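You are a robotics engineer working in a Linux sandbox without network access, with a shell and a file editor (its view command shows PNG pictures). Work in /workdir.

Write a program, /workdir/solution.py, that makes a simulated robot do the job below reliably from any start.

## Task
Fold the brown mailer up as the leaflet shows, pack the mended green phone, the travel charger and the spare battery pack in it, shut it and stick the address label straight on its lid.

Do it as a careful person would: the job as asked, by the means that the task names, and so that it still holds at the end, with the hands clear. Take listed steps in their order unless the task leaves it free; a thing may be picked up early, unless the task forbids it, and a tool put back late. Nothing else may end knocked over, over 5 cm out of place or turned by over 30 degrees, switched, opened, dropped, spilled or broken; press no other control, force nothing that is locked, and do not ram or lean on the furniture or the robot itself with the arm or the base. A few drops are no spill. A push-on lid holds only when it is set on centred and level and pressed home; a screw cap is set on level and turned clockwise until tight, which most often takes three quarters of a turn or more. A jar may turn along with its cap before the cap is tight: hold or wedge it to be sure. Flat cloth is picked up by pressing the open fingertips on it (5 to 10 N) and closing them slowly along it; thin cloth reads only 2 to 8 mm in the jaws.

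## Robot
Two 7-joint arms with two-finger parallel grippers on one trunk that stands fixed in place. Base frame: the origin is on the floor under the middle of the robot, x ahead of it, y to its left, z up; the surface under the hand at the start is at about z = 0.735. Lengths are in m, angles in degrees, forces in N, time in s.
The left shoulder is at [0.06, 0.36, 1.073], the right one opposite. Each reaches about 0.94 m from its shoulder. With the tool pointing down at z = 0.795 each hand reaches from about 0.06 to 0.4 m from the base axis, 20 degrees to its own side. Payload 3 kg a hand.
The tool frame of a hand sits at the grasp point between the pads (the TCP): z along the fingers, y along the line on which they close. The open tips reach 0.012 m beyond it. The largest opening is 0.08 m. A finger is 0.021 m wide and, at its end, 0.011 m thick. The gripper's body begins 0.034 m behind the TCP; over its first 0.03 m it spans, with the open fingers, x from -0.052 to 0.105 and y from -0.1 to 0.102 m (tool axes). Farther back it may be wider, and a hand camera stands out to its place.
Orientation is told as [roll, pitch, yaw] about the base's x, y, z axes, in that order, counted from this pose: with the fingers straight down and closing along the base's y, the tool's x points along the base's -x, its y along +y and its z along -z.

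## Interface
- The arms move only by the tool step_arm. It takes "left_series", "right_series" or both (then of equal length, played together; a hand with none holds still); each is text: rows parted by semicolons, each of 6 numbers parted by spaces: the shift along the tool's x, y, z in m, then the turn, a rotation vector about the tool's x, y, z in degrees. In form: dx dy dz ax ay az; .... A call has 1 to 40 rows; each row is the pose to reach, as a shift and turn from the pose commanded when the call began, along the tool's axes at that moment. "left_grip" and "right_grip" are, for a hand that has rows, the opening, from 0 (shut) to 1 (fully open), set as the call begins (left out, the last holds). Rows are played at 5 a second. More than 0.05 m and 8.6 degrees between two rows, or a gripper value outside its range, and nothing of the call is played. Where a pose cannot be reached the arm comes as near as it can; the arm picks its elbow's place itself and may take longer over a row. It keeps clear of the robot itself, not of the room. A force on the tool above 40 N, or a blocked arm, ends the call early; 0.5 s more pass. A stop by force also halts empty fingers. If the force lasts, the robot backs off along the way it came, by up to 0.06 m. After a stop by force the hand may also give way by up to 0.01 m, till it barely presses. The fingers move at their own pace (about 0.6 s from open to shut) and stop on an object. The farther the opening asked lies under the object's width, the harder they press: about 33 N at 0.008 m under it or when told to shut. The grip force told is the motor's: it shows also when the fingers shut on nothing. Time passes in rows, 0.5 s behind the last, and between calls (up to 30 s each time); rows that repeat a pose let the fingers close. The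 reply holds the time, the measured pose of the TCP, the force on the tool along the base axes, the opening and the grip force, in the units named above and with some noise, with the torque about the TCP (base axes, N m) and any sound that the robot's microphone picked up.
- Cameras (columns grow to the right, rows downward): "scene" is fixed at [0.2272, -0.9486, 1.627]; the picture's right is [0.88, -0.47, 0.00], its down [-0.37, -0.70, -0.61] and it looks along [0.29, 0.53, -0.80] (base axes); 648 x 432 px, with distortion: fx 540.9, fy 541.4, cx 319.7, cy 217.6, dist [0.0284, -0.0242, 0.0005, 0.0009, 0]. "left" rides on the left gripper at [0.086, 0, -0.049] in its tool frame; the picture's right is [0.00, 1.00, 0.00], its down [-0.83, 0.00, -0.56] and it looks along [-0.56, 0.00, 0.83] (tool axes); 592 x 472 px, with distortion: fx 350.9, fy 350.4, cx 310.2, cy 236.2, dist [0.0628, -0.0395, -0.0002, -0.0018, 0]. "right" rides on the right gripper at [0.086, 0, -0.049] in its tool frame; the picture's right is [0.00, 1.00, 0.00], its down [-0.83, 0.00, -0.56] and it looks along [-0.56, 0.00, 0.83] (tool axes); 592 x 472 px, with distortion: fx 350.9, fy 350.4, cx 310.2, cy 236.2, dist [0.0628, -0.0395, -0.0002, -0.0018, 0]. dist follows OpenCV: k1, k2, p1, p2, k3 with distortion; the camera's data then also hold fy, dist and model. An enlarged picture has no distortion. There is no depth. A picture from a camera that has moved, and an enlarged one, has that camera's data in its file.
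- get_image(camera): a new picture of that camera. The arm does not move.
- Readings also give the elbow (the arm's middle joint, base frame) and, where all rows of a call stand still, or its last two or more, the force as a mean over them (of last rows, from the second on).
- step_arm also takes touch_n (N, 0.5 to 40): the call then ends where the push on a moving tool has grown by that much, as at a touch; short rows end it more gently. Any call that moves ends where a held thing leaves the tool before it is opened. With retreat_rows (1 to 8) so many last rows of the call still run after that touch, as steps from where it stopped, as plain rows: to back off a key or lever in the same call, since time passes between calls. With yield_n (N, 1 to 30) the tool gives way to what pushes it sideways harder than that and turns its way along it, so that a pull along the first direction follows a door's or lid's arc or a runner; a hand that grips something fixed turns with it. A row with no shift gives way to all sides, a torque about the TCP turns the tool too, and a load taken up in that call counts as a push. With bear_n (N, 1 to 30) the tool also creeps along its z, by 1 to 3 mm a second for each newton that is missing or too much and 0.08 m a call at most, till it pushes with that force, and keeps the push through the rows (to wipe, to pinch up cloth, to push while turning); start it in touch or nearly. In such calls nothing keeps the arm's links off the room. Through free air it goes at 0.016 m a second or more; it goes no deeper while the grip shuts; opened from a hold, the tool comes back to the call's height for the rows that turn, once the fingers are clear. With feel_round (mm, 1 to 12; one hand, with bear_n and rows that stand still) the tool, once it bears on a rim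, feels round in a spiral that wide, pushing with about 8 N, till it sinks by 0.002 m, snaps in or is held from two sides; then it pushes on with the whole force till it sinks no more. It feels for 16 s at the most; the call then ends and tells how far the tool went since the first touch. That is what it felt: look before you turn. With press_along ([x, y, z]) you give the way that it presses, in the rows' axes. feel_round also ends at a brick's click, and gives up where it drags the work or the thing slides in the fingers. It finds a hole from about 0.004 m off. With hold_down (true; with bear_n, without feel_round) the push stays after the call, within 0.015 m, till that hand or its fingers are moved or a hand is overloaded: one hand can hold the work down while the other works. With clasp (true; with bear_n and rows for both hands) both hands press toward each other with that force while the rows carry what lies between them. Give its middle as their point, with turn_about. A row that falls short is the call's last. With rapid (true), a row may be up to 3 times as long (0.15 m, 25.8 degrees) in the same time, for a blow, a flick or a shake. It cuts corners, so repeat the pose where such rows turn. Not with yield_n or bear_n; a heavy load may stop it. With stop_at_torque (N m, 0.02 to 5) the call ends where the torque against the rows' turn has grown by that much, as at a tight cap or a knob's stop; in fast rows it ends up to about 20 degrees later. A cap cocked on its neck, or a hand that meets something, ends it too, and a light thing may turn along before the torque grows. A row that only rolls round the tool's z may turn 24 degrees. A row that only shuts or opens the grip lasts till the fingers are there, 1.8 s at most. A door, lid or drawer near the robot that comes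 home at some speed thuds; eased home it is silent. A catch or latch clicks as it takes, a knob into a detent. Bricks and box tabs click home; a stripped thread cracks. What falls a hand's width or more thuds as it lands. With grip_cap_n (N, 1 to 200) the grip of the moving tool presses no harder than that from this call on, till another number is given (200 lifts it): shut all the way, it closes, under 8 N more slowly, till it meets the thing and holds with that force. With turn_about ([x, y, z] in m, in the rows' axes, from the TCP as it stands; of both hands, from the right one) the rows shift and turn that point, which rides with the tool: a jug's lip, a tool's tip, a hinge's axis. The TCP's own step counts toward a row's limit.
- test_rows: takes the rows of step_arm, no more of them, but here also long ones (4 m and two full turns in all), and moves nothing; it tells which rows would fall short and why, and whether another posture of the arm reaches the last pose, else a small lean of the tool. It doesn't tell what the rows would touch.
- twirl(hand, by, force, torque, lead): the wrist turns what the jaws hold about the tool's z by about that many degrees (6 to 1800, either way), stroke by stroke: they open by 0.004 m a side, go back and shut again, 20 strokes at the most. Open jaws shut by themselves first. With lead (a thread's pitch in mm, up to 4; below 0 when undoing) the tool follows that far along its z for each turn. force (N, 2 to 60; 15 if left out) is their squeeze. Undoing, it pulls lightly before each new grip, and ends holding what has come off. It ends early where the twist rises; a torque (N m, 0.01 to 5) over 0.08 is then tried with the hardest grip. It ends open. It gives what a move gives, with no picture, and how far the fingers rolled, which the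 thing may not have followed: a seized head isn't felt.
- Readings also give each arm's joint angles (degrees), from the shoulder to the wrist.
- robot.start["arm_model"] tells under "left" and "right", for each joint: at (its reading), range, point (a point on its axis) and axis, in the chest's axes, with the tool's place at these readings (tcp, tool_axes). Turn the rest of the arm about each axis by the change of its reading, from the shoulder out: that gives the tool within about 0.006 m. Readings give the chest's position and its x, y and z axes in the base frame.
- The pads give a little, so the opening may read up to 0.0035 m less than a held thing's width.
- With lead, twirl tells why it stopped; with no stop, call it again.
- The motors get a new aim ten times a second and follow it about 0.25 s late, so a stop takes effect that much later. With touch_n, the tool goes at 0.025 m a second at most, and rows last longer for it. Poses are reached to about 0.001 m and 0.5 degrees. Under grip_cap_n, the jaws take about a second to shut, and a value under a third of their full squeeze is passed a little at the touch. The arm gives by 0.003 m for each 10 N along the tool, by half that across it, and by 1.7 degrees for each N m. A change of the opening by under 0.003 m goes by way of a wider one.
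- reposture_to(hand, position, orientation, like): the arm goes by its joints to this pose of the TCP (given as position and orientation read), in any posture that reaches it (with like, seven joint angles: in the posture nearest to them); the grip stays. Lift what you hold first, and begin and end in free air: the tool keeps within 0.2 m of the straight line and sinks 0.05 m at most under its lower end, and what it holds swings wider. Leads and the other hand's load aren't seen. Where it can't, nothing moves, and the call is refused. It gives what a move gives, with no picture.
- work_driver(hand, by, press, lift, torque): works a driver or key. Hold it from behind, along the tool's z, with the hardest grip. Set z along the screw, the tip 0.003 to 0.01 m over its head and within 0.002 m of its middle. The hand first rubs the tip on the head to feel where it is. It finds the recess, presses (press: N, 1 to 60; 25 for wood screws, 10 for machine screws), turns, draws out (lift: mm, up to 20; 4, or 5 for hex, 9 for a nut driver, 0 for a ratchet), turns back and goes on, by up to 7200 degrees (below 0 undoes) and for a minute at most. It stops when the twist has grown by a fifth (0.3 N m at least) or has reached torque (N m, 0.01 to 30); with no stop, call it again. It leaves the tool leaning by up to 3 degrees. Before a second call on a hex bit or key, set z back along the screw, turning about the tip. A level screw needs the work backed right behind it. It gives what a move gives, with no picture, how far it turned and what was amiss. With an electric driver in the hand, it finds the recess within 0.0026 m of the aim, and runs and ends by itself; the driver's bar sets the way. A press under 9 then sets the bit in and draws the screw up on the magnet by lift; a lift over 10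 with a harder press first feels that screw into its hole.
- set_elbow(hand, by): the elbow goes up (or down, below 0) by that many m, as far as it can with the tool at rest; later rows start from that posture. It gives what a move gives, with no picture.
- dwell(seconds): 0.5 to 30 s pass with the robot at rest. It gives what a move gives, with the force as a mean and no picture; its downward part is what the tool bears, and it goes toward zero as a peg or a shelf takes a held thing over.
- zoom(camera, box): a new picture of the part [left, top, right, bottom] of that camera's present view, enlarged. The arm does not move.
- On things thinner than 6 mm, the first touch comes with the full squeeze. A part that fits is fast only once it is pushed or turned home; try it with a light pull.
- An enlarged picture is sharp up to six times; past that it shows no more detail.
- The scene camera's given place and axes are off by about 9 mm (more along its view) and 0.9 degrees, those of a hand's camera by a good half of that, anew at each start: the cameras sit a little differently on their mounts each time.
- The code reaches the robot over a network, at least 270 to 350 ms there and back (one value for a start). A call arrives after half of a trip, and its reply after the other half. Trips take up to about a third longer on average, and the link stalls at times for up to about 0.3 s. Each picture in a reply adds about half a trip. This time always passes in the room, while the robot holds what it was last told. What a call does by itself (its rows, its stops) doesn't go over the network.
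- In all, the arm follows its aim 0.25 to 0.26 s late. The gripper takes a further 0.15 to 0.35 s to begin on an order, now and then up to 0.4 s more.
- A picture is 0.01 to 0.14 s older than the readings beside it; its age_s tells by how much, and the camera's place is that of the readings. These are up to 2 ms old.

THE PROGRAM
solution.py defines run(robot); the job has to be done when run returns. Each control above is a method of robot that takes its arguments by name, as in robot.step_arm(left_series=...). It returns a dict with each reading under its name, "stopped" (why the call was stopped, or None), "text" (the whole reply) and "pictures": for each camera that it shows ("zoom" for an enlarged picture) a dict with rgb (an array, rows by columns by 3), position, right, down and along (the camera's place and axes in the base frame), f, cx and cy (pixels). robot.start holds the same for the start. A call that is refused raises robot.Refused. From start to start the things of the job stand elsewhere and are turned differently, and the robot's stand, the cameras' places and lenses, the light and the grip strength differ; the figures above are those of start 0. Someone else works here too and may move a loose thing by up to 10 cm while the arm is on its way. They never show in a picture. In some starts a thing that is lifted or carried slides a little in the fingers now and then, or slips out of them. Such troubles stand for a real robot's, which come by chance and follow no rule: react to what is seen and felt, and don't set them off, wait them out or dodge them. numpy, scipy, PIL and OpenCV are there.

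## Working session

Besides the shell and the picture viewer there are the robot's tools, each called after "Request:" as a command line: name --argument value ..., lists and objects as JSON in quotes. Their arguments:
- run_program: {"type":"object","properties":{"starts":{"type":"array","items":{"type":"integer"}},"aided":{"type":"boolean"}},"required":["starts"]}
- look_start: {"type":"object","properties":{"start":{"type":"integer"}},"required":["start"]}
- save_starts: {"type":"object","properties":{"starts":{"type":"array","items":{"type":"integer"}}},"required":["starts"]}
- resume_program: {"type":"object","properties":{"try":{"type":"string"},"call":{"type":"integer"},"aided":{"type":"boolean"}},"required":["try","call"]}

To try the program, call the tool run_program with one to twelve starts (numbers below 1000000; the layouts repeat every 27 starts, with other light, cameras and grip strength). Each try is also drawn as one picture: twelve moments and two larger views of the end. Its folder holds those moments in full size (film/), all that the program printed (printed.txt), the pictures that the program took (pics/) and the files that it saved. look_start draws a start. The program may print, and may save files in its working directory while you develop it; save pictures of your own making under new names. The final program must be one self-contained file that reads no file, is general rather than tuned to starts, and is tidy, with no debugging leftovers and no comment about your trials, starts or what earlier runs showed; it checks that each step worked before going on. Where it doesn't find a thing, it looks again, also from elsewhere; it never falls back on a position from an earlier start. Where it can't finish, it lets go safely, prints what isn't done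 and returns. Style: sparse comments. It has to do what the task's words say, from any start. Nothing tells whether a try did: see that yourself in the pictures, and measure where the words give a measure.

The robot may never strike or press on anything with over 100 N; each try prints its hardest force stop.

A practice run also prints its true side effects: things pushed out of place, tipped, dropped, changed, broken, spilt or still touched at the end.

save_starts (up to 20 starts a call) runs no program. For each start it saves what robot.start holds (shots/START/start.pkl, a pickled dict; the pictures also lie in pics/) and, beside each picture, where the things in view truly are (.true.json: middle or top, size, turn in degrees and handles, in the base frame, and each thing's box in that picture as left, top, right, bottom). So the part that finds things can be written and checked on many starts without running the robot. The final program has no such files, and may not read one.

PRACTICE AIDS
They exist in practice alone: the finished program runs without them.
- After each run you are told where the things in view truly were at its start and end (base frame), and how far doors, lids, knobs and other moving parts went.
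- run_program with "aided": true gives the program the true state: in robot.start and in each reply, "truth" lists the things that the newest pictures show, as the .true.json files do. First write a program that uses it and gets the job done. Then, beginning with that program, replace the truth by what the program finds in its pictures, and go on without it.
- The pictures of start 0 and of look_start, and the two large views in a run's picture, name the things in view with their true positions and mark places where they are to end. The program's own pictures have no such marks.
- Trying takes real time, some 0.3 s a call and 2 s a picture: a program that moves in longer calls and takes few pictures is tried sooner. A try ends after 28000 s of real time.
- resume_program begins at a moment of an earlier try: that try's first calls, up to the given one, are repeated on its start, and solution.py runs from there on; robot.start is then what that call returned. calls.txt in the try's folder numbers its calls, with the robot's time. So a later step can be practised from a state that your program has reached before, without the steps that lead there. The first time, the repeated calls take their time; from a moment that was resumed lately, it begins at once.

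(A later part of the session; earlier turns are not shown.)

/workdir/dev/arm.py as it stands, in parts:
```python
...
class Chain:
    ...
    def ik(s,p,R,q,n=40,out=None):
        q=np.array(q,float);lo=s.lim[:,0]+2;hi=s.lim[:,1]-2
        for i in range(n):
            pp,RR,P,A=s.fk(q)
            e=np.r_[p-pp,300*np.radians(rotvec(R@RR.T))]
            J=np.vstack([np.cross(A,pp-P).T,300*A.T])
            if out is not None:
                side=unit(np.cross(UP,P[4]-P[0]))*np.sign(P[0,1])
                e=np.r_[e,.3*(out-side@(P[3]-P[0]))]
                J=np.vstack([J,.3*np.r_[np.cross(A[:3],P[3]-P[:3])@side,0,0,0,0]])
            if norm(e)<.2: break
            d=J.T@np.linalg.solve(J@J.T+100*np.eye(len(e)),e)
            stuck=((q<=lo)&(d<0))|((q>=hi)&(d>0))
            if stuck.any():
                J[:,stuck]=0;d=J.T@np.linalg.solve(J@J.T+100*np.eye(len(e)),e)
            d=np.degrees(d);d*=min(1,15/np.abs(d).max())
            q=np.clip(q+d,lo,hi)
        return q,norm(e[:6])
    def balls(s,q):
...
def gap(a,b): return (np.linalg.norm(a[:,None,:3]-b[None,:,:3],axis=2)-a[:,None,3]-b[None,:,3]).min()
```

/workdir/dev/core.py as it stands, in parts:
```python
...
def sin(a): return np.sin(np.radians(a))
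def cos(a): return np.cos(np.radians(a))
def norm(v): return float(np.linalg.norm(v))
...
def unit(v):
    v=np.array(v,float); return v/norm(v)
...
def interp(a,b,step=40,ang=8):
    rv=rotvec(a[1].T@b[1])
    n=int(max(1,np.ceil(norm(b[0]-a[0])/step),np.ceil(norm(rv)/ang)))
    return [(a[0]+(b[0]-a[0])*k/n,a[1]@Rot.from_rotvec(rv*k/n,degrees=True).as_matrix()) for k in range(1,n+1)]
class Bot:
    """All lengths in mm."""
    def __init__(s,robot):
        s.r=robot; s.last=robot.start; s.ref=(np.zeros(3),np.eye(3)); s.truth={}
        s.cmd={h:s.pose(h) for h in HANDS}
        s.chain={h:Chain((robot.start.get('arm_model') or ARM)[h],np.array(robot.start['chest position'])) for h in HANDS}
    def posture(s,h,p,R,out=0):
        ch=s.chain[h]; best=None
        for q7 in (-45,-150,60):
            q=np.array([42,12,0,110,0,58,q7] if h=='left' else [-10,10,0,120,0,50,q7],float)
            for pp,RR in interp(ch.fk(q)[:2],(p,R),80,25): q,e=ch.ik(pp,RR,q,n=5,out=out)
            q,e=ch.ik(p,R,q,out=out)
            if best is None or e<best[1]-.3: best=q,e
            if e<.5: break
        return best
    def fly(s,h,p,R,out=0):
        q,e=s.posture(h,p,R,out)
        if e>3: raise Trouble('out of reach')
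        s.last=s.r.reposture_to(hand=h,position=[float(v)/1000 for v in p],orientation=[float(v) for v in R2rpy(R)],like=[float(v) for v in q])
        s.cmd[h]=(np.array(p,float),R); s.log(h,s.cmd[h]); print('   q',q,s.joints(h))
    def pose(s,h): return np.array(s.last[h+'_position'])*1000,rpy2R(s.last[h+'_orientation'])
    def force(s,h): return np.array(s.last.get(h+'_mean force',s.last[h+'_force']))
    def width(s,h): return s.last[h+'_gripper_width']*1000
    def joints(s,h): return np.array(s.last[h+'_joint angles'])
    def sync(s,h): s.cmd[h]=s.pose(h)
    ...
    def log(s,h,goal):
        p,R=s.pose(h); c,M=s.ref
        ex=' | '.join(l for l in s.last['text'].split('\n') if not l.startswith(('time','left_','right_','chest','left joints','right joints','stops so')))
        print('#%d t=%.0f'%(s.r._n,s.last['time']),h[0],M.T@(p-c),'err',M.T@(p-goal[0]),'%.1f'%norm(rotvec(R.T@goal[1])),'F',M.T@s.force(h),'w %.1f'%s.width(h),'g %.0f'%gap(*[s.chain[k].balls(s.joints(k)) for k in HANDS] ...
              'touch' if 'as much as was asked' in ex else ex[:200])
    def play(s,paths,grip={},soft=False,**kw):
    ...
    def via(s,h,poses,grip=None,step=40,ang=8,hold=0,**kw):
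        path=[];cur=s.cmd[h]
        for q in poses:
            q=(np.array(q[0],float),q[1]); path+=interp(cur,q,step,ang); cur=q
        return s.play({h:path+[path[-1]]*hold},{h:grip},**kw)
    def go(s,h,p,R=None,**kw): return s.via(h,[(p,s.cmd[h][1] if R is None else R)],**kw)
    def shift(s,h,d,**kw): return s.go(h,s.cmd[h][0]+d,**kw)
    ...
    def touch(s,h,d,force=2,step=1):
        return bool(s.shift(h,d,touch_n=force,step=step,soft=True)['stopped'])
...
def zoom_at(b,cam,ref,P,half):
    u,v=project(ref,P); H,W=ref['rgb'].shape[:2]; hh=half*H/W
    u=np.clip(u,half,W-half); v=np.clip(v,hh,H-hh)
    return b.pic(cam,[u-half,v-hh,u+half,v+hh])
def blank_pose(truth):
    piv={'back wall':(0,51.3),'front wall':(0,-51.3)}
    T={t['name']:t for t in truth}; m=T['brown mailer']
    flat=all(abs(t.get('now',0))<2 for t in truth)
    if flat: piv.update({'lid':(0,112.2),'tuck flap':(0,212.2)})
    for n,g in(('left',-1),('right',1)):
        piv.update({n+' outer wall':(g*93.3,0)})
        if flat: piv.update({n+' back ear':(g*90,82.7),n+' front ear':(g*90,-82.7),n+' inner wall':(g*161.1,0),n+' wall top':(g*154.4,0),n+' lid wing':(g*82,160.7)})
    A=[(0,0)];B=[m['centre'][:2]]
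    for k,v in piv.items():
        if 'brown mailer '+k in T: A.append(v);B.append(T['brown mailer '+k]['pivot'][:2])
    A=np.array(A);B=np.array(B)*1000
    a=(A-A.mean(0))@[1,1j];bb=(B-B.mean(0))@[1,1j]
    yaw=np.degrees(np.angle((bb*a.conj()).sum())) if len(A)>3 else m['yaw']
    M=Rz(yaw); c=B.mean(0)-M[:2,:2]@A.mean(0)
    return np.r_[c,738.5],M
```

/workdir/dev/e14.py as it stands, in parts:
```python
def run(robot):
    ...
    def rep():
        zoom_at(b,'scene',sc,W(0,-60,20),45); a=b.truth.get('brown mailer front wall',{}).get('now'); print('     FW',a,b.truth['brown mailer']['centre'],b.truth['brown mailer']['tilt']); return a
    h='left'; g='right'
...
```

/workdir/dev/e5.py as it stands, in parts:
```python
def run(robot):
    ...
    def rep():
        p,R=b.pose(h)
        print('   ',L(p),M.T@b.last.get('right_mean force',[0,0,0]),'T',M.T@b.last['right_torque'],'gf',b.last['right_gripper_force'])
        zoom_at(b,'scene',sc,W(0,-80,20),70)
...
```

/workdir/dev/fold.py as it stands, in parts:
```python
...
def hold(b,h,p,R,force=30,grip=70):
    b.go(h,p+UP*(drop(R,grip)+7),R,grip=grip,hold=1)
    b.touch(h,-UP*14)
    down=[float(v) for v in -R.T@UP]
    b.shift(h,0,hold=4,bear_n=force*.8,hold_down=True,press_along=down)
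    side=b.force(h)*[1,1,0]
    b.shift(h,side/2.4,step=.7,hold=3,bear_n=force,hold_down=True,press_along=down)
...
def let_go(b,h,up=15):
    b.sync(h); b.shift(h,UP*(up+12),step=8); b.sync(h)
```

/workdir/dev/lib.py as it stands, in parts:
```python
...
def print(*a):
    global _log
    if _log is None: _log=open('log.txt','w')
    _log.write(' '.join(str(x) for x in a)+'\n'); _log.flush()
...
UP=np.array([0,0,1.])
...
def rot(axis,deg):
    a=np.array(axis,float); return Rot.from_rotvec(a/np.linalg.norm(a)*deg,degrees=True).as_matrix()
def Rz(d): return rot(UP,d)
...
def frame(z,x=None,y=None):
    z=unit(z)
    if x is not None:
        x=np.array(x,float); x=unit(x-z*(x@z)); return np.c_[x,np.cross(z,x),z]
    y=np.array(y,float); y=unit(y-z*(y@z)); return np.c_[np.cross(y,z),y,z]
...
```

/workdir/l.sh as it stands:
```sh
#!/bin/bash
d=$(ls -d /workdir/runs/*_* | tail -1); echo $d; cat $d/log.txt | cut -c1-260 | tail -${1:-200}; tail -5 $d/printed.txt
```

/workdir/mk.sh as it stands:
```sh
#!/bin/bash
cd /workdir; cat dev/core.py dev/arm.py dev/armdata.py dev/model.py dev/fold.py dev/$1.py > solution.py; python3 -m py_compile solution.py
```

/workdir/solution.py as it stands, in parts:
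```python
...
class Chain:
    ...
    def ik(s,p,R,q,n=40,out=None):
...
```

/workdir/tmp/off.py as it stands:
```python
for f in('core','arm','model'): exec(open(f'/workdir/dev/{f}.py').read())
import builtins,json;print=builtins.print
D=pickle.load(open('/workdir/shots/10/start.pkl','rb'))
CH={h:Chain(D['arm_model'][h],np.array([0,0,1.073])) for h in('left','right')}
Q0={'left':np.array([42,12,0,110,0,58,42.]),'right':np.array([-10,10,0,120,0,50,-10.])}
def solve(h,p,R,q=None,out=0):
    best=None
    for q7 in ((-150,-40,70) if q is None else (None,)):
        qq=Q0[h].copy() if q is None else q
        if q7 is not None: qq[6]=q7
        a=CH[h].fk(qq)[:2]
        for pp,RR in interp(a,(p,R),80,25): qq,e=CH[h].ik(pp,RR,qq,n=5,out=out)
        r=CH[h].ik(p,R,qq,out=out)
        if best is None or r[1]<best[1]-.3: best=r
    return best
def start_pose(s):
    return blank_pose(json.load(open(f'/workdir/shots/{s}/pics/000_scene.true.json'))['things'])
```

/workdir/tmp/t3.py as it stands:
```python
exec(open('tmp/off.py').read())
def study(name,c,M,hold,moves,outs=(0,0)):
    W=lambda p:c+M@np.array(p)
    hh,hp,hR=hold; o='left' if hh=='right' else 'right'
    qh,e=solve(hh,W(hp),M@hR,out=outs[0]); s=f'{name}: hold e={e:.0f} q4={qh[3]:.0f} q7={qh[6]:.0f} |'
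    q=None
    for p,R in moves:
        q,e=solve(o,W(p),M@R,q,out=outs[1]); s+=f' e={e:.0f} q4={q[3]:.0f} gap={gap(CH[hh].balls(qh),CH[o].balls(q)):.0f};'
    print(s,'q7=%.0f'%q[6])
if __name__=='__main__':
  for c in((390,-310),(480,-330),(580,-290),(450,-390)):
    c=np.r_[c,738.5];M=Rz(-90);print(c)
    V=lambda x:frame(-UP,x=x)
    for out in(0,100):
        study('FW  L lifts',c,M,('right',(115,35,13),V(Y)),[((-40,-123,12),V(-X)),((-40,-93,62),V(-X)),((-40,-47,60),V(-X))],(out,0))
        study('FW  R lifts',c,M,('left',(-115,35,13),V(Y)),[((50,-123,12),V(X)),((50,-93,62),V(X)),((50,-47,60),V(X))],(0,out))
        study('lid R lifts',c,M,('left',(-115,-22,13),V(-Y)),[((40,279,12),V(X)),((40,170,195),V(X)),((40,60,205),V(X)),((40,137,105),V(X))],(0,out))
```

```bash
cd /workdir && ls runs/043_start7 runs/043_start7/film | head -40; grep -o "out of reach.*" runs/043_start7/log.txt; cat tmp/t4.py | head -50
```

```text
runs/043_start7:
calls.txt
film
film.png
log.txt
pics
printed.txt
solution.py

runs/043_start7/film:
00_0s.png
01_0s.png
02_6s.png
03_6s.png
04_6s.png
05_6s.png
06_12s.png
07_12s.png
08_12s.png
09_12s.png
10_16s.png
11_16s.png
out of reach, approached as far as the arm can: row 1 (row 1: the arm would meet the other arm; short by 0.018 m and 0.0 degrees)
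exec(open('tmp/t3.py').read().split("if __name__")[0])
V=lambda x,z=-UP:frame(z,x=x)
c,M=start_pose(15)
for o in (0,60):
  study('s1',c,M,('left',(-50,0,16),V(-X,[sin(25),0,-cos(25)])),[((60,-128,12),V(X)),((60,-108,45),V(X))],(o,o))
  study('s2',c,M,('left',(-180,0,16),V(-X,[sin(25),0,-cos(25)])),[((60,-128,12),V(X)),((60,-60,60),V(X)),((60,-14,25),V(X))],(o,o))
```

View /workdir/runs/043_start7/film.png

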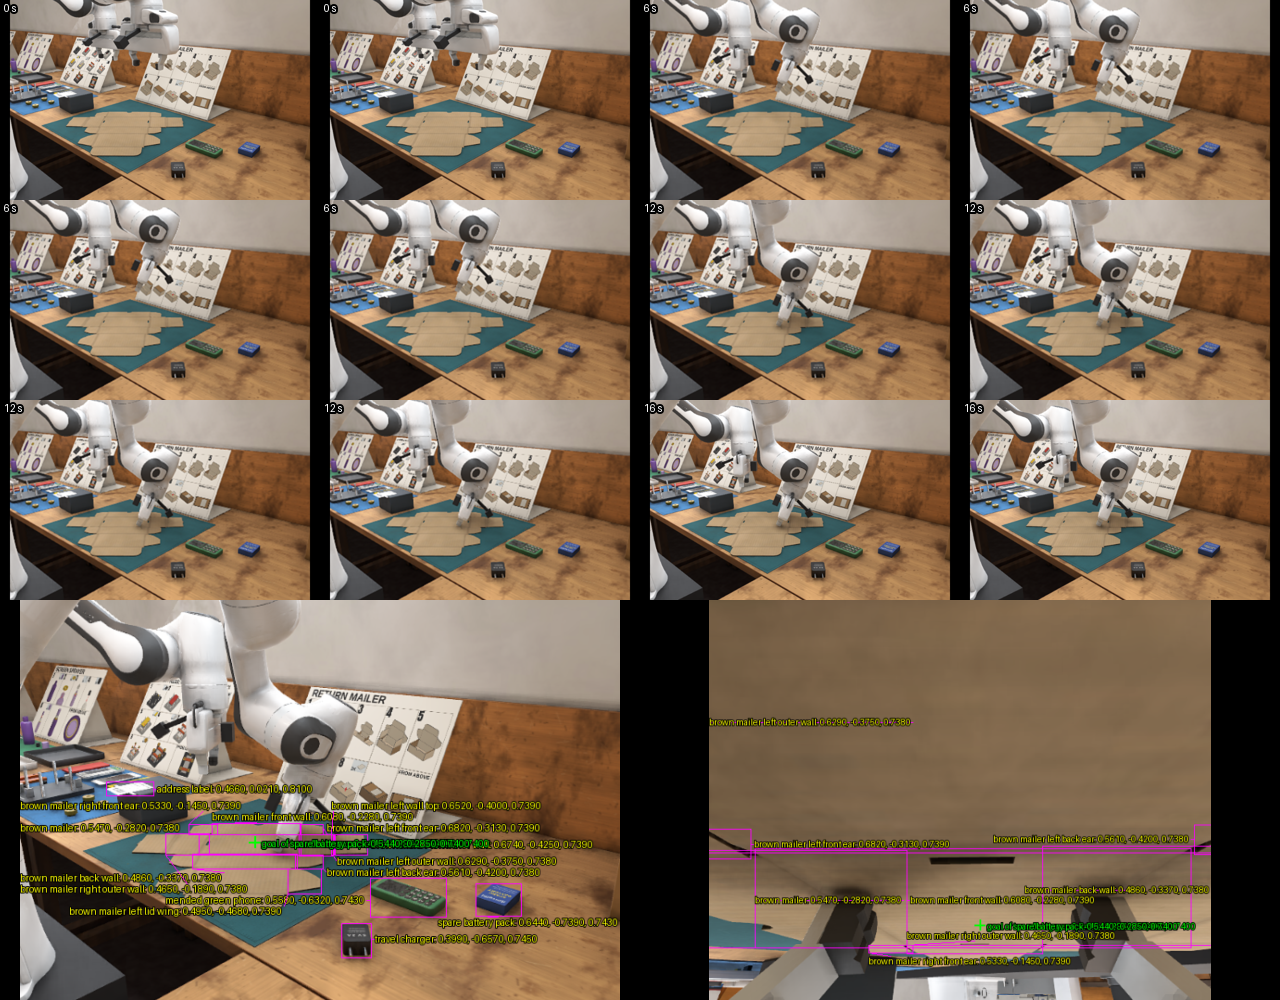

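View /workdir/runs/043_start7/film/11_16s.png

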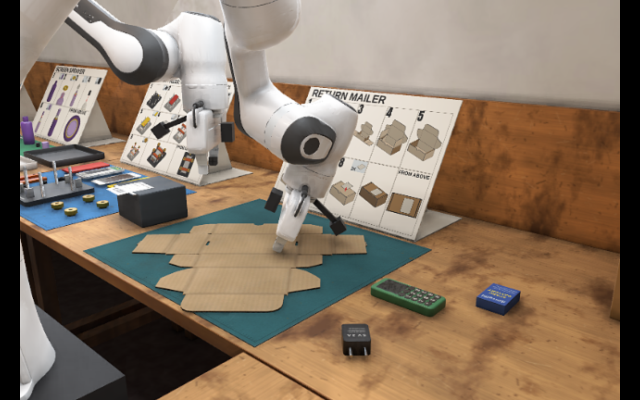

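```bash
cd /workdir && cat > tmp/t6.py <<'E'
exec(open('/workdir/tmp/lib.py').read())
class B(Bot):
    def __init__(s): s.chain=CH
b=B()
c=np.array([547,-282,738.5]);M=Rz(132);W=lambda *p:c+M@np.array(p)
RP=M@rot(X,3.5)@frame(-UP,x=X)
for tilt in(0,25):
 for ol in(60,150):
  for o in(60,150,220,280):
    RH=M@frame([sin(tilt),0,-cos(tilt)],x=-X)
    q,e=b.posture('right',W(-55,0,16),RH,o)
    g=[]
    for p in((60,-76,150),(60,-76,14),(60,-50,50)):
        q2,e2=b.posture('left',W(*p),RP,ol);g.append(round(gap(CH['left'].balls(q2),CH['right'].balls(q))))
    print(tilt,ol,o,q,round(e),round(e2),g)
E
python3 tmp/t6.py
```

```text
0 60 60 [ -22.    34.8   22.   127.9  -33.5   22.8 -104.2] 0 0 [-8, 28, -1]
0 60 150 [-48.4  47.9  47.5 124.4 -63.7  37.6 -86.2] 0 0 [25, 28, 23]
0 60 220 [-62.5  65.6  63.2 122.9 -81.3  55.3 -80.3] 0 0 [36, 28, 23]
0 60 280 [ -73.2   95.1   77.6  123.2 -101.2   82.4  -80.8] 1 0 [36, 28, 23]
0 150 60 [ -22.    34.8   22.   127.9  -33.5   22.8 -104.2] 0 2 [-7, 31, 0]
0 150 150 [-48.4  47.9  47.5 124.4 -63.7  37.6 -86.2] 0 2 [27, 31, 25]
0 150 220 [-62.5  65.6  63.2 122.9 -81.3  55.3 -80.3] 0 2 [37, 31, 25]
0 150 280 [ -73.2   95.1   77.6  123.2 -101.2   82.4  -80.8] 1 2 [37, 31, 25]
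25 60 60 [ -22.6   39.1   21.9  116.9    5.4   44.4 -139.5] 0 0 [19, 28, 11]
25 60 150 [ -49.1   52.8   47.7  115.7  -27.8   48.6 -117.5] 0 0 [35, 54, 40]
25 60 220 [ -64.8   75.5   65.9  112.7  -57.    64.6 -101. ] 0 0 [61, 54, 40]
25 60 280 [-74.7  97.   82.1 111.2 -82.5  89.  -91.7] 19 0 [102, 98, 85]
25 150 60 [ -22.6   39.1   21.9  116.9    5.4   44.4 -139.5] 0 2 [20, 32, 14]
25 150 150 [ -49.1   52.8   47.7  115.7  -27.8   48.6 -117.5] 0 2 [37, 57, 42]
25 150 220 [ -64.8   75.5   65.9  112.7  -57.    64.6 -101. ] 0 2 [63, 57, 42]
25 150 280 [-74.7  97.   82.1 111.2 -82.5  89.  -91.7] 19 2 [104, 101, 87]
```

```bash
cd /workdir && cat tmp/top.py && python3 - <<'E'
import json,pickle,numpy as np
for s in range(20):
    t=json.load(open('shots/%d/pics/000_scene.true.json'%s)); t=t if isinstance(t,list) else t['things']
    T={x['name']:x for x in t}
    st=pickle.load(open('shots/%d/start.pkl'%s,'rb'))
    print(s,T['label feeder']['centre'][:2],T['brown mailer']['centre'][:2],T['brown mailer']['yaw'],np.round(st['pictures']['scene']['position'],2),st['chest position'],st['left_position'],st['right_position'])
E
python3 tmp/top.py 0 3 5 6 7 10 12 13 16
```

```text
exec(open('tmp/off.py').read())
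import sys
ims=[]
for s in map(int,sys.argv[1:]):
    D=pickle.load(open(f'shots/{s}/start.pkl','rb'));pic=D['pictures']['scene']
    k=3.4
    xs=np.arange(1100,150,-k);ys=np.arange(100,-900,-k)
    G=np.stack(np.broadcast_arrays(xs[:,None],ys[None],737.),-1)
    uv=project(pic,G).astype(np.float32)
    im=cv2.remap(pic['rgb'][...,::-1],uv[...,0],uv[...,1],cv2.INTER_LINEAR).copy()
    for x in range(200,1100,200): cv2.line(im,(0,int((1100-x)/k)),(im.shape[1],int((1100-x)/k)),(0,255,255),1);cv2.putText(im,str(x),(0,int((1100-x)/k)-2),0,.35,(0,255,255),1)
    for y in range(0,-900,-200): cv2.line(im,(int((100-y)/k),0),(int((100-y)/k),im.shape[0]),(0,255,255),1)
    cv2.putText(im,str(s),(250,20),0,.7,(0,0,255),2);ims.append(im)
cv2.imwrite('tmp/m.png',np.vstack([np.hstack(ims[i:i+5]) for i in range(0,len(ims),5)]))
0 [0.576, -0.034] [0.656, -0.478] 29.0 [ 0.23 -0.95  1.63] [0.0001, 0.0001, 1.073] [0.4801, -0.0705, 1.0057] [0.1924, -0.7584, 1.0445]
1 [0.566, 0.015] [0.5, -0.385] 130.0 [ 0.12 -1.02  1.42] [-0.0001, -0.0, 1.073] [0.4793, -0.0749, 1.0236] [0.3768, -0.4544, 1.0805]
2 [0.566, 0.015] [0.556, -0.543] -31.0 [ 0.26 -0.86  1.61] [0.0, 0.0, 1.0729] [0.5402, -0.0963, 0.9964] [0.3034, -0.4697, 1.0557]
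3 [0.623, 0.014] [0.608, -0.251] 135.0 [ 0.41 -1.01  1.53] [-0.0001, 0.0002, 1.0729] [0.6553, -0.0095, 0.9786] [0.4398, -0.4627, 1.0037]
4 [0.516, -0.085] [0.565, -0.37] 103.0 [ 0.18 -1.19  1.37] [-0.0001, -0.0, 1.0731] [0.4802, -0.0689, 1.0148] [0.4466, -0.525, 1.0403]
5 [0.505, -0.037] [0.591, -0.381] 88.0 [0.11 0.08 1.59] [-0.0002, 0.0, 1.073] [0.4837, -0.0391, 1.0196] [0.4706, -0.5144, 1.0266]
6 [0.662, 0.021] [0.633, -0.465] 160.0 [ 0.25 -1.05  1.89] [0.0, -0.0, 1.0731] [0.5173, -0.0208, 1.0776] [0.4197, -0.5242, 1.0127]
7 [0.509, 0.017] [0.547, -0.282] 132.0 [-0.09 -1.03  1.13] [0.0001, -0.0001, 1.073] [0.602, -0.1163, 0.9722] [0.4519, -0.4967, 1.0045]
8 [0.582, -0.031] [0.47, -0.364] -102.0 [ 0.31 -1.16  1.4 ] [-0.0001, -0.0, 1.0728] [0.642, -0.0271, 1.0254] [0.4684, -0.5195, 1.0532]
9 [0.616, 0.015] [0.58, -0.36] -93.0 [ 0.17 -1.    1.37] [0.0, 0.0001, 1.0729] [0.485, -0.0148, 1.0247] [0.4601, -0.4753, 1.0213]
10 [0.501, 0.023] [0.437, -0.342] -99.0 [-0.11  0.16  1.48] [-0.0001, 0.0, 1.073] [0.4768, -0.0895, 1.0521] [0.344, -0.5243, 1.0476]
11 [0.559, 0.015] [0.661, -0.39] 86.0 [ 0.07 -1.05  1.35] [-0.0001, 0.0, 1.0731] [0.5212, -0.0219, 1.0584] [0.3996, -0.4663, 1.0764]
12 [0.489, -0.031] [0.45, -0.431] 28.0 [ 0.3  -1.11  1.39] [0.0001, -0.0, 1.0729] [0.4067, -0.0544, 1.0468] [0.4595, -0.519, 1.0128]
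13 [0.666, 0.015] [0.616, -0.436] -90.0 [ 0.5  -1.    1.47] [0.0002, 0.0001, 1.073] [0.4761, -0.094, 1.0407] [0.3806, -0.5635, 0.9727]
14 [0.598, 0.016] [0.515, -0.426] -79.0 [ 0.14 -0.89  1.48] [0.0, -0.0001, 1.073] [0.4799, -0.0719, 0.988] [0.4574, -0.4917, 1.0293]
15 [0.572, -0.032] [0.504, -0.378] -69.0 [ 0.24 -1.1   1.35] [0.0, 0.0, 1.073] [0.4756, -0.0951, 1.0493] [0.3991, -0.4147, 1.0683]
16 [0.628, -0.03] [0.55, -0.443] -97.0 [ 0.28 -1.02  1.59] [-0.0, -0.0002, 1.073] [0.4791, -0.0756, 0.9831] [0.1923, -0.7585, 1.0465]
17 [0.566, -0.035] [0.544, -0.471] 126.0 [0.06 0.11 1.51] [-0.0, 0.0001, 1.073] [0.4836, -0.0379, 0.9931] [0.4078, -0.5492, 0.985]
18 [0.576, -0.032] [0.565, -0.447] -166.0 [0.18 0.04 1.62] [0.0001, 0.0, 1.073] [0.5782, -0.0005, 0.9898] [0.1926, -0.7582, 1.0347]
19 [0.612, -0.031] [0.616, -0.397] 175.0 [ 0.27 -1.08  1.49] [0.0, 0.0, 1.073] [0.4825, -0.05, 0.9714] [0.3876, -0.5484, 1.0708]Traceback (most recent call last):
  File "/workdir/tmp/top.py", line 14, in <module>
    cv2.imwrite('tmp/m.png',np.vstack([np.hstack(ims[i:i+5]) for i in range(0,len(ims),5)]))
                            ~~~~~~~~~^^^^^^^^^^^^^^^^^^^^^^^^^^^^^^^^^^^^^^^^^^^^^^^^^^^^^^
    return _nx.concatenate(arrs, 0, dtype=dtype, casting=casting)
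           ~~~~~~~~~~~~~~~^^^^^^^^^^^^^^^^^^^^^^^^^^^^^^^^^^^^^^^
ValueError: all the input array dimensions except for the concatenation axis must match exactly, but along dimension 1, the array at index 0 has size 1475 and the array at index 1 has size 1180
```

```bash
cd /workdir && python3 tmp/top.py 0 3 4 5 6 7 10 12 13 16
```

```text
(no output)
```

View /workdir/tmp/m.png

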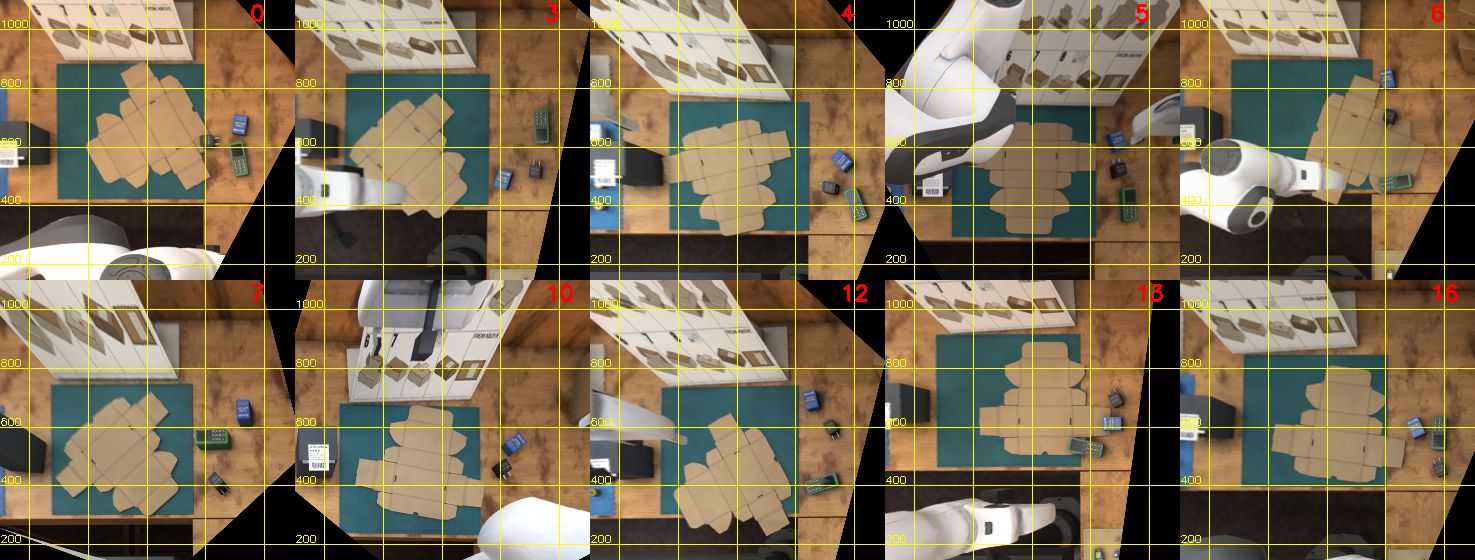

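```bash
cd /workdir && cat > dev/e16.py <<'E'
def run(robot):
    b=Bot(robot)
    c,M=b.ref=blank_pose(robot.start['truth'])
    sc=robot.start['pictures']['scene']
    W=lambda *p:c+M@np.array(p)
    def rep():
        zoom_at(b,'scene',sc,W(0,-60,20),45); a=b.truth.get('brown mailer front wall',{}).get('now'); print('     FW',a,b.truth['brown mailer']['centre'],b.truth['brown mailer']['tilt']); return a
    h='left'; g='right'
    U=-M@Y; H=W(30,-51.3,0); Lp=60.4
    RP=frame(-UP,x=U); RH=M@frame([0,-sin(28),-cos(28)],x=Y)
    P=lambda u,z:H+(u+10.5)*U+(z+12)*UP
    b.fly(h,P(Lp+5,150),RP,120)
    b.fly(g,W(0,30,150),RH,160); hold(b,g,W(0,30,0),RH,30)
    along=[float(v) for v in -RP.T@U]
    for i in range(3):
        b.go(h,P(Lp+4,40),RP,grip=0)
        b.go(h,P(Lp+4,4),RP,hold=1)
        b.touch(h,-UP*10); b.shift(h,UP*.3)
        b.touch(h,-U*12,3,1)
        b.shift(h,0,hold=7,bear_n=11,press_along=along)
        p0=b.cmd[h][0]
        rows=[(p0+U*Lp*(cos(a)-1)+UP*Lp*sin(a),RP) for a in np.r_[0,.5,1.2,np.arange(2.5,28.1,1.5)]]
        b.play({h:rows},bear_n=11,press_along=along); rep()
        b.via(h,[(P(Lp*cos(x),Lp*sin(x)+1)+U*(2+(28-x)*.15),RP) for x in np.arange(24,-.1,-6)],hold=1)
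        if rep()>3: break
    d=(p0-P(Lp,0))*[1,1,0]; print(M.T@d)
    def arc2(a):
        if a<=90:
            return d+P(Lp*cos(a)+1.5*sin(a)-np.interp(a,[0,30,60,90],[1,1.5,.5,0]),Lp*sin(a)-np.interp(a,[8,45,90],[7,8,10]))
        r=50; return d+P(r*cos(a)+1.5*sin(a),r*sin(a)-1.5*cos(a))
    t0=8
    for t,wait in ((45,0),(70,0),(90,0),(90,30),(110,0),(130,0),(150,0),(168,0)):
        if t==90 and not wait:
            let_go(b,g); hold(b,g,W(0,140,0),RH,30)
        b.via(h,[(arc2(x),RP) for x in np.arange(t0,t,5)]+[(arc2(t),RP)],hold=5)
        if rep()<t-25: return
        if wait:
            print(M.T@np.array(robot.dwell(seconds=wait)[h+'_force']))
        t0=max(8,int(.6*(t-14))-8)
        b.via(h,[(arc2(x),RP) for x in np.arange(t,t0,-10)]+[(arc2(t0)+U*3,RP)],hold=1); a=rep()
    b.shift(h,UP*60)
    back=lambda a:P(50*cos(a)-1.5*sin(a)-21,50*sin(a)+1.5*cos(a))
    for t in(60,35,10):
        b.go(h,back(a+15)+UP*50); b.go(h,back(a+15))
        b.via(h,[(back(x),RP) for x in np.arange(a+10,t,-5)]+[(back(t),RP)],hold=5); rep()
        b.via(h,[(back(x),RP) for x in np.arange(t,a+10,10)],hold=1); a=rep(); b.shift(h,UP*50)
E
./mk.sh e16
```

```text
(no output)
```

Request:
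run_program --starts '[7]' --aided true

```text
start 7: the program crashed; ended at 0 s after 0 calls; force stops 0; side effects: none; picture: runs/044_start7/film.png
truly, at the start (base frame, m): brown mailer middle [0.547, -0.282, 0.738], turned 132.0 degrees; mended green phone middle [0.558, -0.632, 0.743], turned 1.0 degrees; brown mailer inside top [0.544, -0.285, 0.74], turned 132.0 degrees; travel charger middle [0.399, -0.657, 0.745], turned 134.0 degrees; spare battery pack middle [0.644, -0.739, 0.743], turned 92.0 degrees; address label middle [0.466, 0.021, 0.81], turned -95.0 degrees; brown mailer right front ear middle [0.533, -0.145, 0.738], turned to -0.0 degrees (shut 90.0, open 0.0); label feeder middle [0.509, 0.017, 0.772], turned -95.0 degrees; brown mailer front wall middle [0.608, -0.228, 0.738], turned to 0.0 degrees (shut 90.0, open 0.0); brown mailer left lid wing middle [0.495, -0.468, 0.738], turned to 0.0 degrees (shut 90.0, open 0.0); brown mailer right outer wall middle [0.465, -0.189, 0.738], turned to -0.0 degrees (shut 90.0, open 0.0); brown mailer tuck flap middle [0.368, -0.441, 0.738], turned to -0.0 degrees (shut 90.0, open 0.0); brown mailer right wall top middle [0.442, -0.164, 0.738], turned to -0.0 degrees (shut 90.0, open 0.0); brown mailer lid middle [0.425, -0.39, 0.738], turned to -0.0 degrees (shut 90.0, open 0.0); brown mailer right inner wall middle [0.421, -0.139, 0.738], turned to -0.0 degrees (shut 90.0, open 0.0); brown mailer left back ear middle [0.561, -0.42, 0.738], turned to 0.0 degrees (shut 90.0, open 0.0)
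truly, at the end (base frame, m): brown mailer middle [0.547, -0.282, 0.738], turned 132.0 degrees; mended green phone middle [0.558, -0.632, 0.743], turned 1.0 degrees; brown mailer inside top [0.544, -0.285, 0.74], turned 132.0 degrees; travel charger middle [0.399, -0.657, 0.745], turned 134.0 degrees; spare battery pack middle [0.644, -0.739, 0.743], turned 92.0 degrees; address label middle [0.466, 0.021, 0.81], turned -95.0 degrees; brown mailer right front ear middle [0.533, -0.145, 0.738], turned to -0.0 degrees (shut 90.0, open 0.0); label feeder middle [0.509, 0.017, 0.772], turned -95.0 degrees; brown mailer front wall middle [0.608, -0.228, 0.738], turned to 0.0 degrees (shut 90.0, open 0.0); brown mailer left lid wing middle [0.495, -0.468, 0.738], turned to 0.0 degrees (shut 90.0, open 0.0); brown mailer right outer wall middle [0.465, -0.189, 0.738], turned to -0.0 degrees (shut 90.0, open 0.0); brown mailer tuck flap middle [0.368, -0.441, 0.738], turned to -0.0 degrees (shut 90.0, open 0.0); brown mailer right wall top middle [0.442, -0.164, 0.738], turned to -0.0 degrees (shut 90.0, open 0.0); brown mailer lid middle [0.425, -0.39, 0.738], turned to -0.0 degrees (shut 90.0, open 0.0); brown mailer right inner wall middle [0.421, -0.139, 0.738], turned to -0.0 degrees (shut 90.0, open 0.0); brown mailer left back ear middle [0.561, -0.42, 0.738], turned to 0.0 degrees (shut 90.0, open 0.0)
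truly, parts that move: brown mailer right front ear turns from 90 (shut) to 0 (open) degrees: -0 at the start, -0 to -0 on the way, -0 at the end; brown mailer front wall turns from 90 (shut) to 0 (open) degrees: 0 at the start, 0 to 0 on the way, 0 at the end; brown mailer left lid wing turns from 90 (shut) to 0 (open) degrees: 0 at the start, 0 to 0 on the way, 0 at the end; brown mailer right outer wall turns from 90 (shut) to 0 (open) degrees: -0 at the start, -0 to -0 on the way, -0 at the end; brown mailer tuck flap turns from 90 (shut) to 0 (open) degrees: -0 at the start, -0 to -0 on the way, -0 at the end; brown mailer right wall top turns from 90 (shut) to 0 (open) degrees: -0 at the start, -0 to -0 on the way, -0 at the end; brown mailer lid turns from 90 (shut) to 0 (open) degrees: -0 at the start, -0 to -0 on the way, -0 at the end; brown mailer right inner wall turns from 90 (shut) to 0 (open) degrees: -0 at the start, -0 to -0 on the way, -0 at the end
Traceback (most recent call last):
  File "solution.py", line 270, in run
    b.fly(h,P(Lp+5,150),RP,120)
    ~~~~~^^^^^^^^^^^^^^^^^^^^^^
  File "solution.py", line 50, in fly
    if e>3: raise Trouble('out of reach')
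            ^^^^^^^^^^^^^^^^^^^^^^^^^^^^^
<run_path>.Trouble: out of reach
```

```bash
cd /workdir && ./l.sh | grep -v "pic #" | cut -c1-150
```

```text
/workdir/runs/044_start7
    ~~~~~^^^^^^^^^^^^^^^^^^^^^^
  File "solution.py", line 50, in fly
    if e>3: raise Trouble('out of reach')
            ^^^^^^^^^^^^^^^^^^^^^^^^^^^^^
<run_path>.Trouble: out of reachcat: /workdir/runs/044_start7/log.txt: No such file or directory
```

```bash
cd /workdir && python3 - <<'E'
s=open('dev/core.py').read()
s=s.replace("            q,e=ch.ik(p,R,q,out=out)\n","            q,e=ch.ik(p,R,ch.ik(p,R,q,n=15,out=out)[0])\n")
open('dev/core.py','w').write(s)
E
cat > dry.py <<'E'
"""kinematic dry run of solution.py: python3 dry.py START"""
import sys,pickle,json,os,numpy as np
os.chdir('/workdir/tmp')
G={};exec(open('/workdir/solution.py').read(),G)
S=int(sys.argv[1]);st=pickle.load(open('/workdir/shots/%d/start.pkl'%S,'rb'))
t=json.load(open('/workdir/shots/%d/pics/000_scene.true.json'%S));st['truth']=t if isinstance(t,list) else t['things']
class Mock:
    class Refused(Exception): pass
    def __init__(s):
        s.start=st;s._n=1;s.t=0;s.ch={h:G['Chain'](st['arm_model'][h],np.array(st['chest position'])) for h in G['HANDS']}
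        s.q={h:np.array(st[h+'_joint angles']) for h in s.ch};s.w={h:.08 for h in s.ch}
        s.p={h:(np.array(st[h+'_position'])*1000,G['rpy2R'](st[h+'_orientation'])) for h in s.ch};s.ming=999
    def reply(s,text='',stopped=None):
        s._n+=1;r={'time':s.t,'text':text,'stopped':stopped}
        for h in s.ch: r.update({h+'_position':s.p[h][0]/1000,h+'_orientation':G['R2rpy'](s.p[h][1]),h+'_force':[0,0,0],h+'_torque':[0,0,0],h+'_gripper_width':s.w[h],h+'_gripper_force':0,h+'_joint angles':s.q[h]})
        return r
    def step_arm(s,**k):
        rows={h:[np.array(r.split(),float) for r in k[h+'_series'].split(';')] for h in s.ch if h+'_series' in k};p0=dict(s.p);txt='';stop=None
        n=len(list(rows.values())[0]);assert n<=40
        if 'touch_n' in k: n=max(1,n*2//3);stop='touch';txt='as much as was asked'
        for h in rows:
            if h+'_grip' in k: s.w[h]=k[h+'_grip']*.08;assert 0<=s.w[h]<=.08
        bad=0;g=999
        for i in range(n):
            for h,v in rows.items():
                new=(p0[h][0]+p0[h][1]@v[i][:3]*1000,p0[h][1]@G['Rot'].from_rotvec(v[i][3:],degrees=True).as_matrix())
                d=G['rotvec'](s.p[h][1].T@new[1])
                assert G['norm'](new[0]-s.p[h][0])<=50.01 and G['norm'](d)<=(8.6 if G['norm'](d[:2])>.01 else 24),'row too long'
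                s.p[h]=new;s.q[h],e=s.ch[h].ik(*new,s.q[h],n=12);bad=max(bad,e)
            g=min(g,G['gap'](*[s.ch[h].balls(s.q[h]) for h in s.ch]))
        if bad>2 or g<45: print('!! call',s._n+1,list(rows),'ik %.0f gap %.0f'%(bad,g),[s.q[h] for h in rows])
        s.t+=n*.2+1;return s.reply(txt,stop)
    def reposture_to(s,hand,position,orientation,like=None):
        s.q[hand]=np.array(like);s.p[hand]=(np.array(position)*1000,G['rpy2R'](orientation));s.t+=3;return s.reply()
    def dwell(s,seconds): s.t+=seconds;return s.reply()
    def get_image(s,camera,box=None):
        r=s.reply();r['pictures']={camera:st['pictures'][camera]};T=[dict(x) for x in st['truth']]
        names={x['name'] for x in T}
        for k in('front wall','back wall','lid','tuck flap'):
            if 'brown mailer '+k not in names and len(sys.argv)>2: T.append({'name':'brown mailer '+k,'now':0})
        for x in T:
            if 'now' in x and len(sys.argv)>2: x['now']=float(sys.argv[2])
        r['truth']=T;return r
    zoom=get_image
m=Mock();G['run'](m);print('dry ok',m._n,'calls',round(m.t),'s')
E
./mk.sh e16; python3 dry.py 7 150 2>&1 | tail -12
```

```text
!! call 18 ['left'] ik 0 gap 44 [array([ 12.9,  94.1,  83.9,  54.6, -89.8,  82.6, -70.7])]
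!! call 20 ['left'] ik 0 gap 44 [array([ 13.4,  96.6,  82.8,  51.3, -90.6,  80.3, -73.3])]
!! call 22 ['left'] ik 0 gap 30 [array([ 13.8,  93.2,  84.4,  55.8, -89.5,  83.6, -68.7])]
!! call 24 ['left'] ik 0 gap 30 [array([ 12.9,  95.4,  83.3,  52.8, -90.3,  81.4, -72.4])]
!! call 58 ['left'] ik 0 gap 43 [array([ 22.7,  96. ,  83.2,  51.4, -90.5,  80.9, -63.9])]
!! call 59 ['left'] ik 0 gap 44 [array([ 15. ,  93.4,  84.2,  55.7, -89.5,  83.3, -67.6])]
!! call 65 ['left'] ik 0 gap 43 [array([ 22.7,  96. ,  83.2,  51.4, -90.5,  80.9, -63.9])]
!! call 66 ['left'] ik 0 gap 44 [array([ 14.3,  94.4,  83.6,  54.7, -89.9,  82.2, -69.2])]
!! call 72 ['left'] ik 0 gap 43 [array([ 22.7,  96. ,  83.2,  51.4, -90.5,  80.9, -63.9])]
!! call 73 ['left'] ik 0 gap 44 [array([ 14.6,  95.9,  82.8,  52.9, -90.4,  80.7, -70.5])]
dry ok 77 calls 182 s
```

```bash
cd /workdir && python3 - <<'E'
s=open('dev/arm.py').read()
s=s.replace("e=np.r_[e,.3*(out-side@(P[3]-P[0]))]","e=np.r_[e,.3*(sin(out)*norm(np.cross(unit(P[4]-P[0]),P[3]-P[0]))-side@(P[3]-P[0]))]")
open('dev/arm.py','w').write(s)
s=open('dev/e16.py').read()
s=s.replace("RP,120)","RP,20)").replace("RH,160)","RH,45)").replace("H=W(30,","H=W(40,").replace("W(0,30,","W(-20,30,").replace("W(0,140,0)","W(-30,140,0)")
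open('dev/e16.py','w').write(s)
E
./mk.sh e16; python3 dry.py 7 150 2>&1 | tail -12
```

```text
dry ok 77 calls 182 s
```

Request:
run_program --starts '[7]' --aided true

```text
start 7: the program ran to its end; ended at 80 s after 38 calls; force stops 0; side effects: pk box is still touched; picture: runs/045_start7/film.png
truly, at the start (base frame, m): brown mailer middle [0.547, -0.282, 0.738], turned 132.0 degrees; mended green phone middle [0.558, -0.632, 0.743], turned 1.0 degrees; brown mailer inside top [0.544, -0.285, 0.74], turned 132.0 degrees; travel charger middle [0.399, -0.657, 0.745], turned 134.0 degrees; spare battery pack middle [0.644, -0.739, 0.743], turned 92.0 degrees; address label middle [0.466, 0.021, 0.81], turned -95.0 degrees; brown mailer right front ear middle [0.533, -0.145, 0.738], turned to -0.0 degrees (shut 90.0, open 0.0); label feeder middle [0.509, 0.017, 0.772], turned -95.0 degrees; brown mailer front wall middle [0.608, -0.228, 0.738], turned to 0.0 degrees (shut 90.0, open 0.0); brown mailer left lid wing middle [0.495, -0.468, 0.738], turned to 0.0 degrees (shut 90.0, open 0.0); brown mailer right outer wall middle [0.465, -0.189, 0.738], turned to -0.0 degrees (shut 90.0, open 0.0); brown mailer tuck flap middle [0.368, -0.441, 0.738], turned to -0.0 degrees (shut 90.0, open 0.0); brown mailer right wall top middle [0.442, -0.164, 0.738], turned to -0.0 degrees (shut 90.0, open 0.0); brown mailer lid middle [0.425, -0.39, 0.738], turned to -0.0 degrees (shut 90.0, open 0.0); brown mailer right inner wall middle [0.421, -0.139, 0.738], turned to -0.0 degrees (shut 90.0, open 0.0); brown mailer left back ear middle [0.561, -0.42, 0.738], turned to 0.0 degrees (shut 90.0, open 0.0)
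truly, at the end (base frame, m): brown mailer middle [0.547, -0.282, 0.738], turned 132.0 degrees; mended green phone middle [0.558, -0.632, 0.743], turned 1.0 degrees; brown mailer inside top [0.544, -0.285, 0.74], turned 132.0 degrees; travel charger middle [0.399, -0.657, 0.745], turned 134.0 degrees; spare battery pack middle [0.644, -0.739, 0.743], turned 92.0 degrees; address label middle [0.466, 0.021, 0.81], turned -95.0 degrees; brown mailer back wall middle [0.485, -0.337, 0.738], turned to 0.0 degrees (shut 90.0, open 0.0); brown mailer front wall middle [0.608, -0.228, 0.739], turned to 0.7 degrees (shut 90.0, open 0.0); brown mailer right front ear middle [0.532, -0.145, 0.739], turned to -0.0 degrees (shut 90.0, open 0.0); brown mailer left back ear middle [0.562, -0.42, 0.739], turned to 0.1 degrees (shut 90.0, open 0.0); brown mailer left outer wall middle [0.629, -0.375, 0.739], turned to 0.1 degrees (shut 90.0, open 0.0); brown mailer lid middle [0.426, -0.391, 0.739], turned to -0.0 degrees (shut 90.0, open 0.0); brown mailer left wall top middle [0.652, -0.4, 0.739], turned to -0.0 degrees (shut 90.0, open 0.0); brown mailer right back ear middle [0.412, -0.252, 0.739], turned to 0.0 degrees (shut 90.0, open 0.0); brown mailer right outer wall middle [0.464, -0.19, 0.739], turned to 0.0 degrees (shut 90.0, open 0.0); brown mailer left front ear middle [0.682, -0.313, 0.739], turned to 0.0 degrees (shut 90.0, open 0.0)
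truly, parts that move: brown mailer right front ear turns from 90 (shut) to 0 (open) degrees: -0 at the start, -0 to -0 on the way, -0 at the end; brown mailer front wall turns from 90 (shut) to 0 (open) degrees: 0 at the start, 0 to 0.8 on the way, 0.7 at the end; brown mailer left lid wing turns from 90 (shut) to 0 (open) degrees: 0 at the start, 0 to 0 on the way, 0 at the end; brown mailer right outer wall turns from 90 (shut) to 0 (open) degrees: -0 at the start, -0 to -0 on the way, 0 at the end; brown mailer tuck flap turns from 90 (shut) to 0 (open) degrees: -0 at the start, -0 to -0 on the way, -0 at the end; brown mailer right wall top turns from 90 (shut) to 0 (open) degrees: -0 at the start, -0 to -0 on the way, -0 at the end; brown mailer lid turns from 90 (shut) to 0 (open) degrees: -0 at the start, -0 to -0 on the way, -0 at the end; brown mailer right inner wall turns from 90 (shut) to 0 (open) degrees: -0 at the start, -0 to -0 on the way, -0 at the end
```

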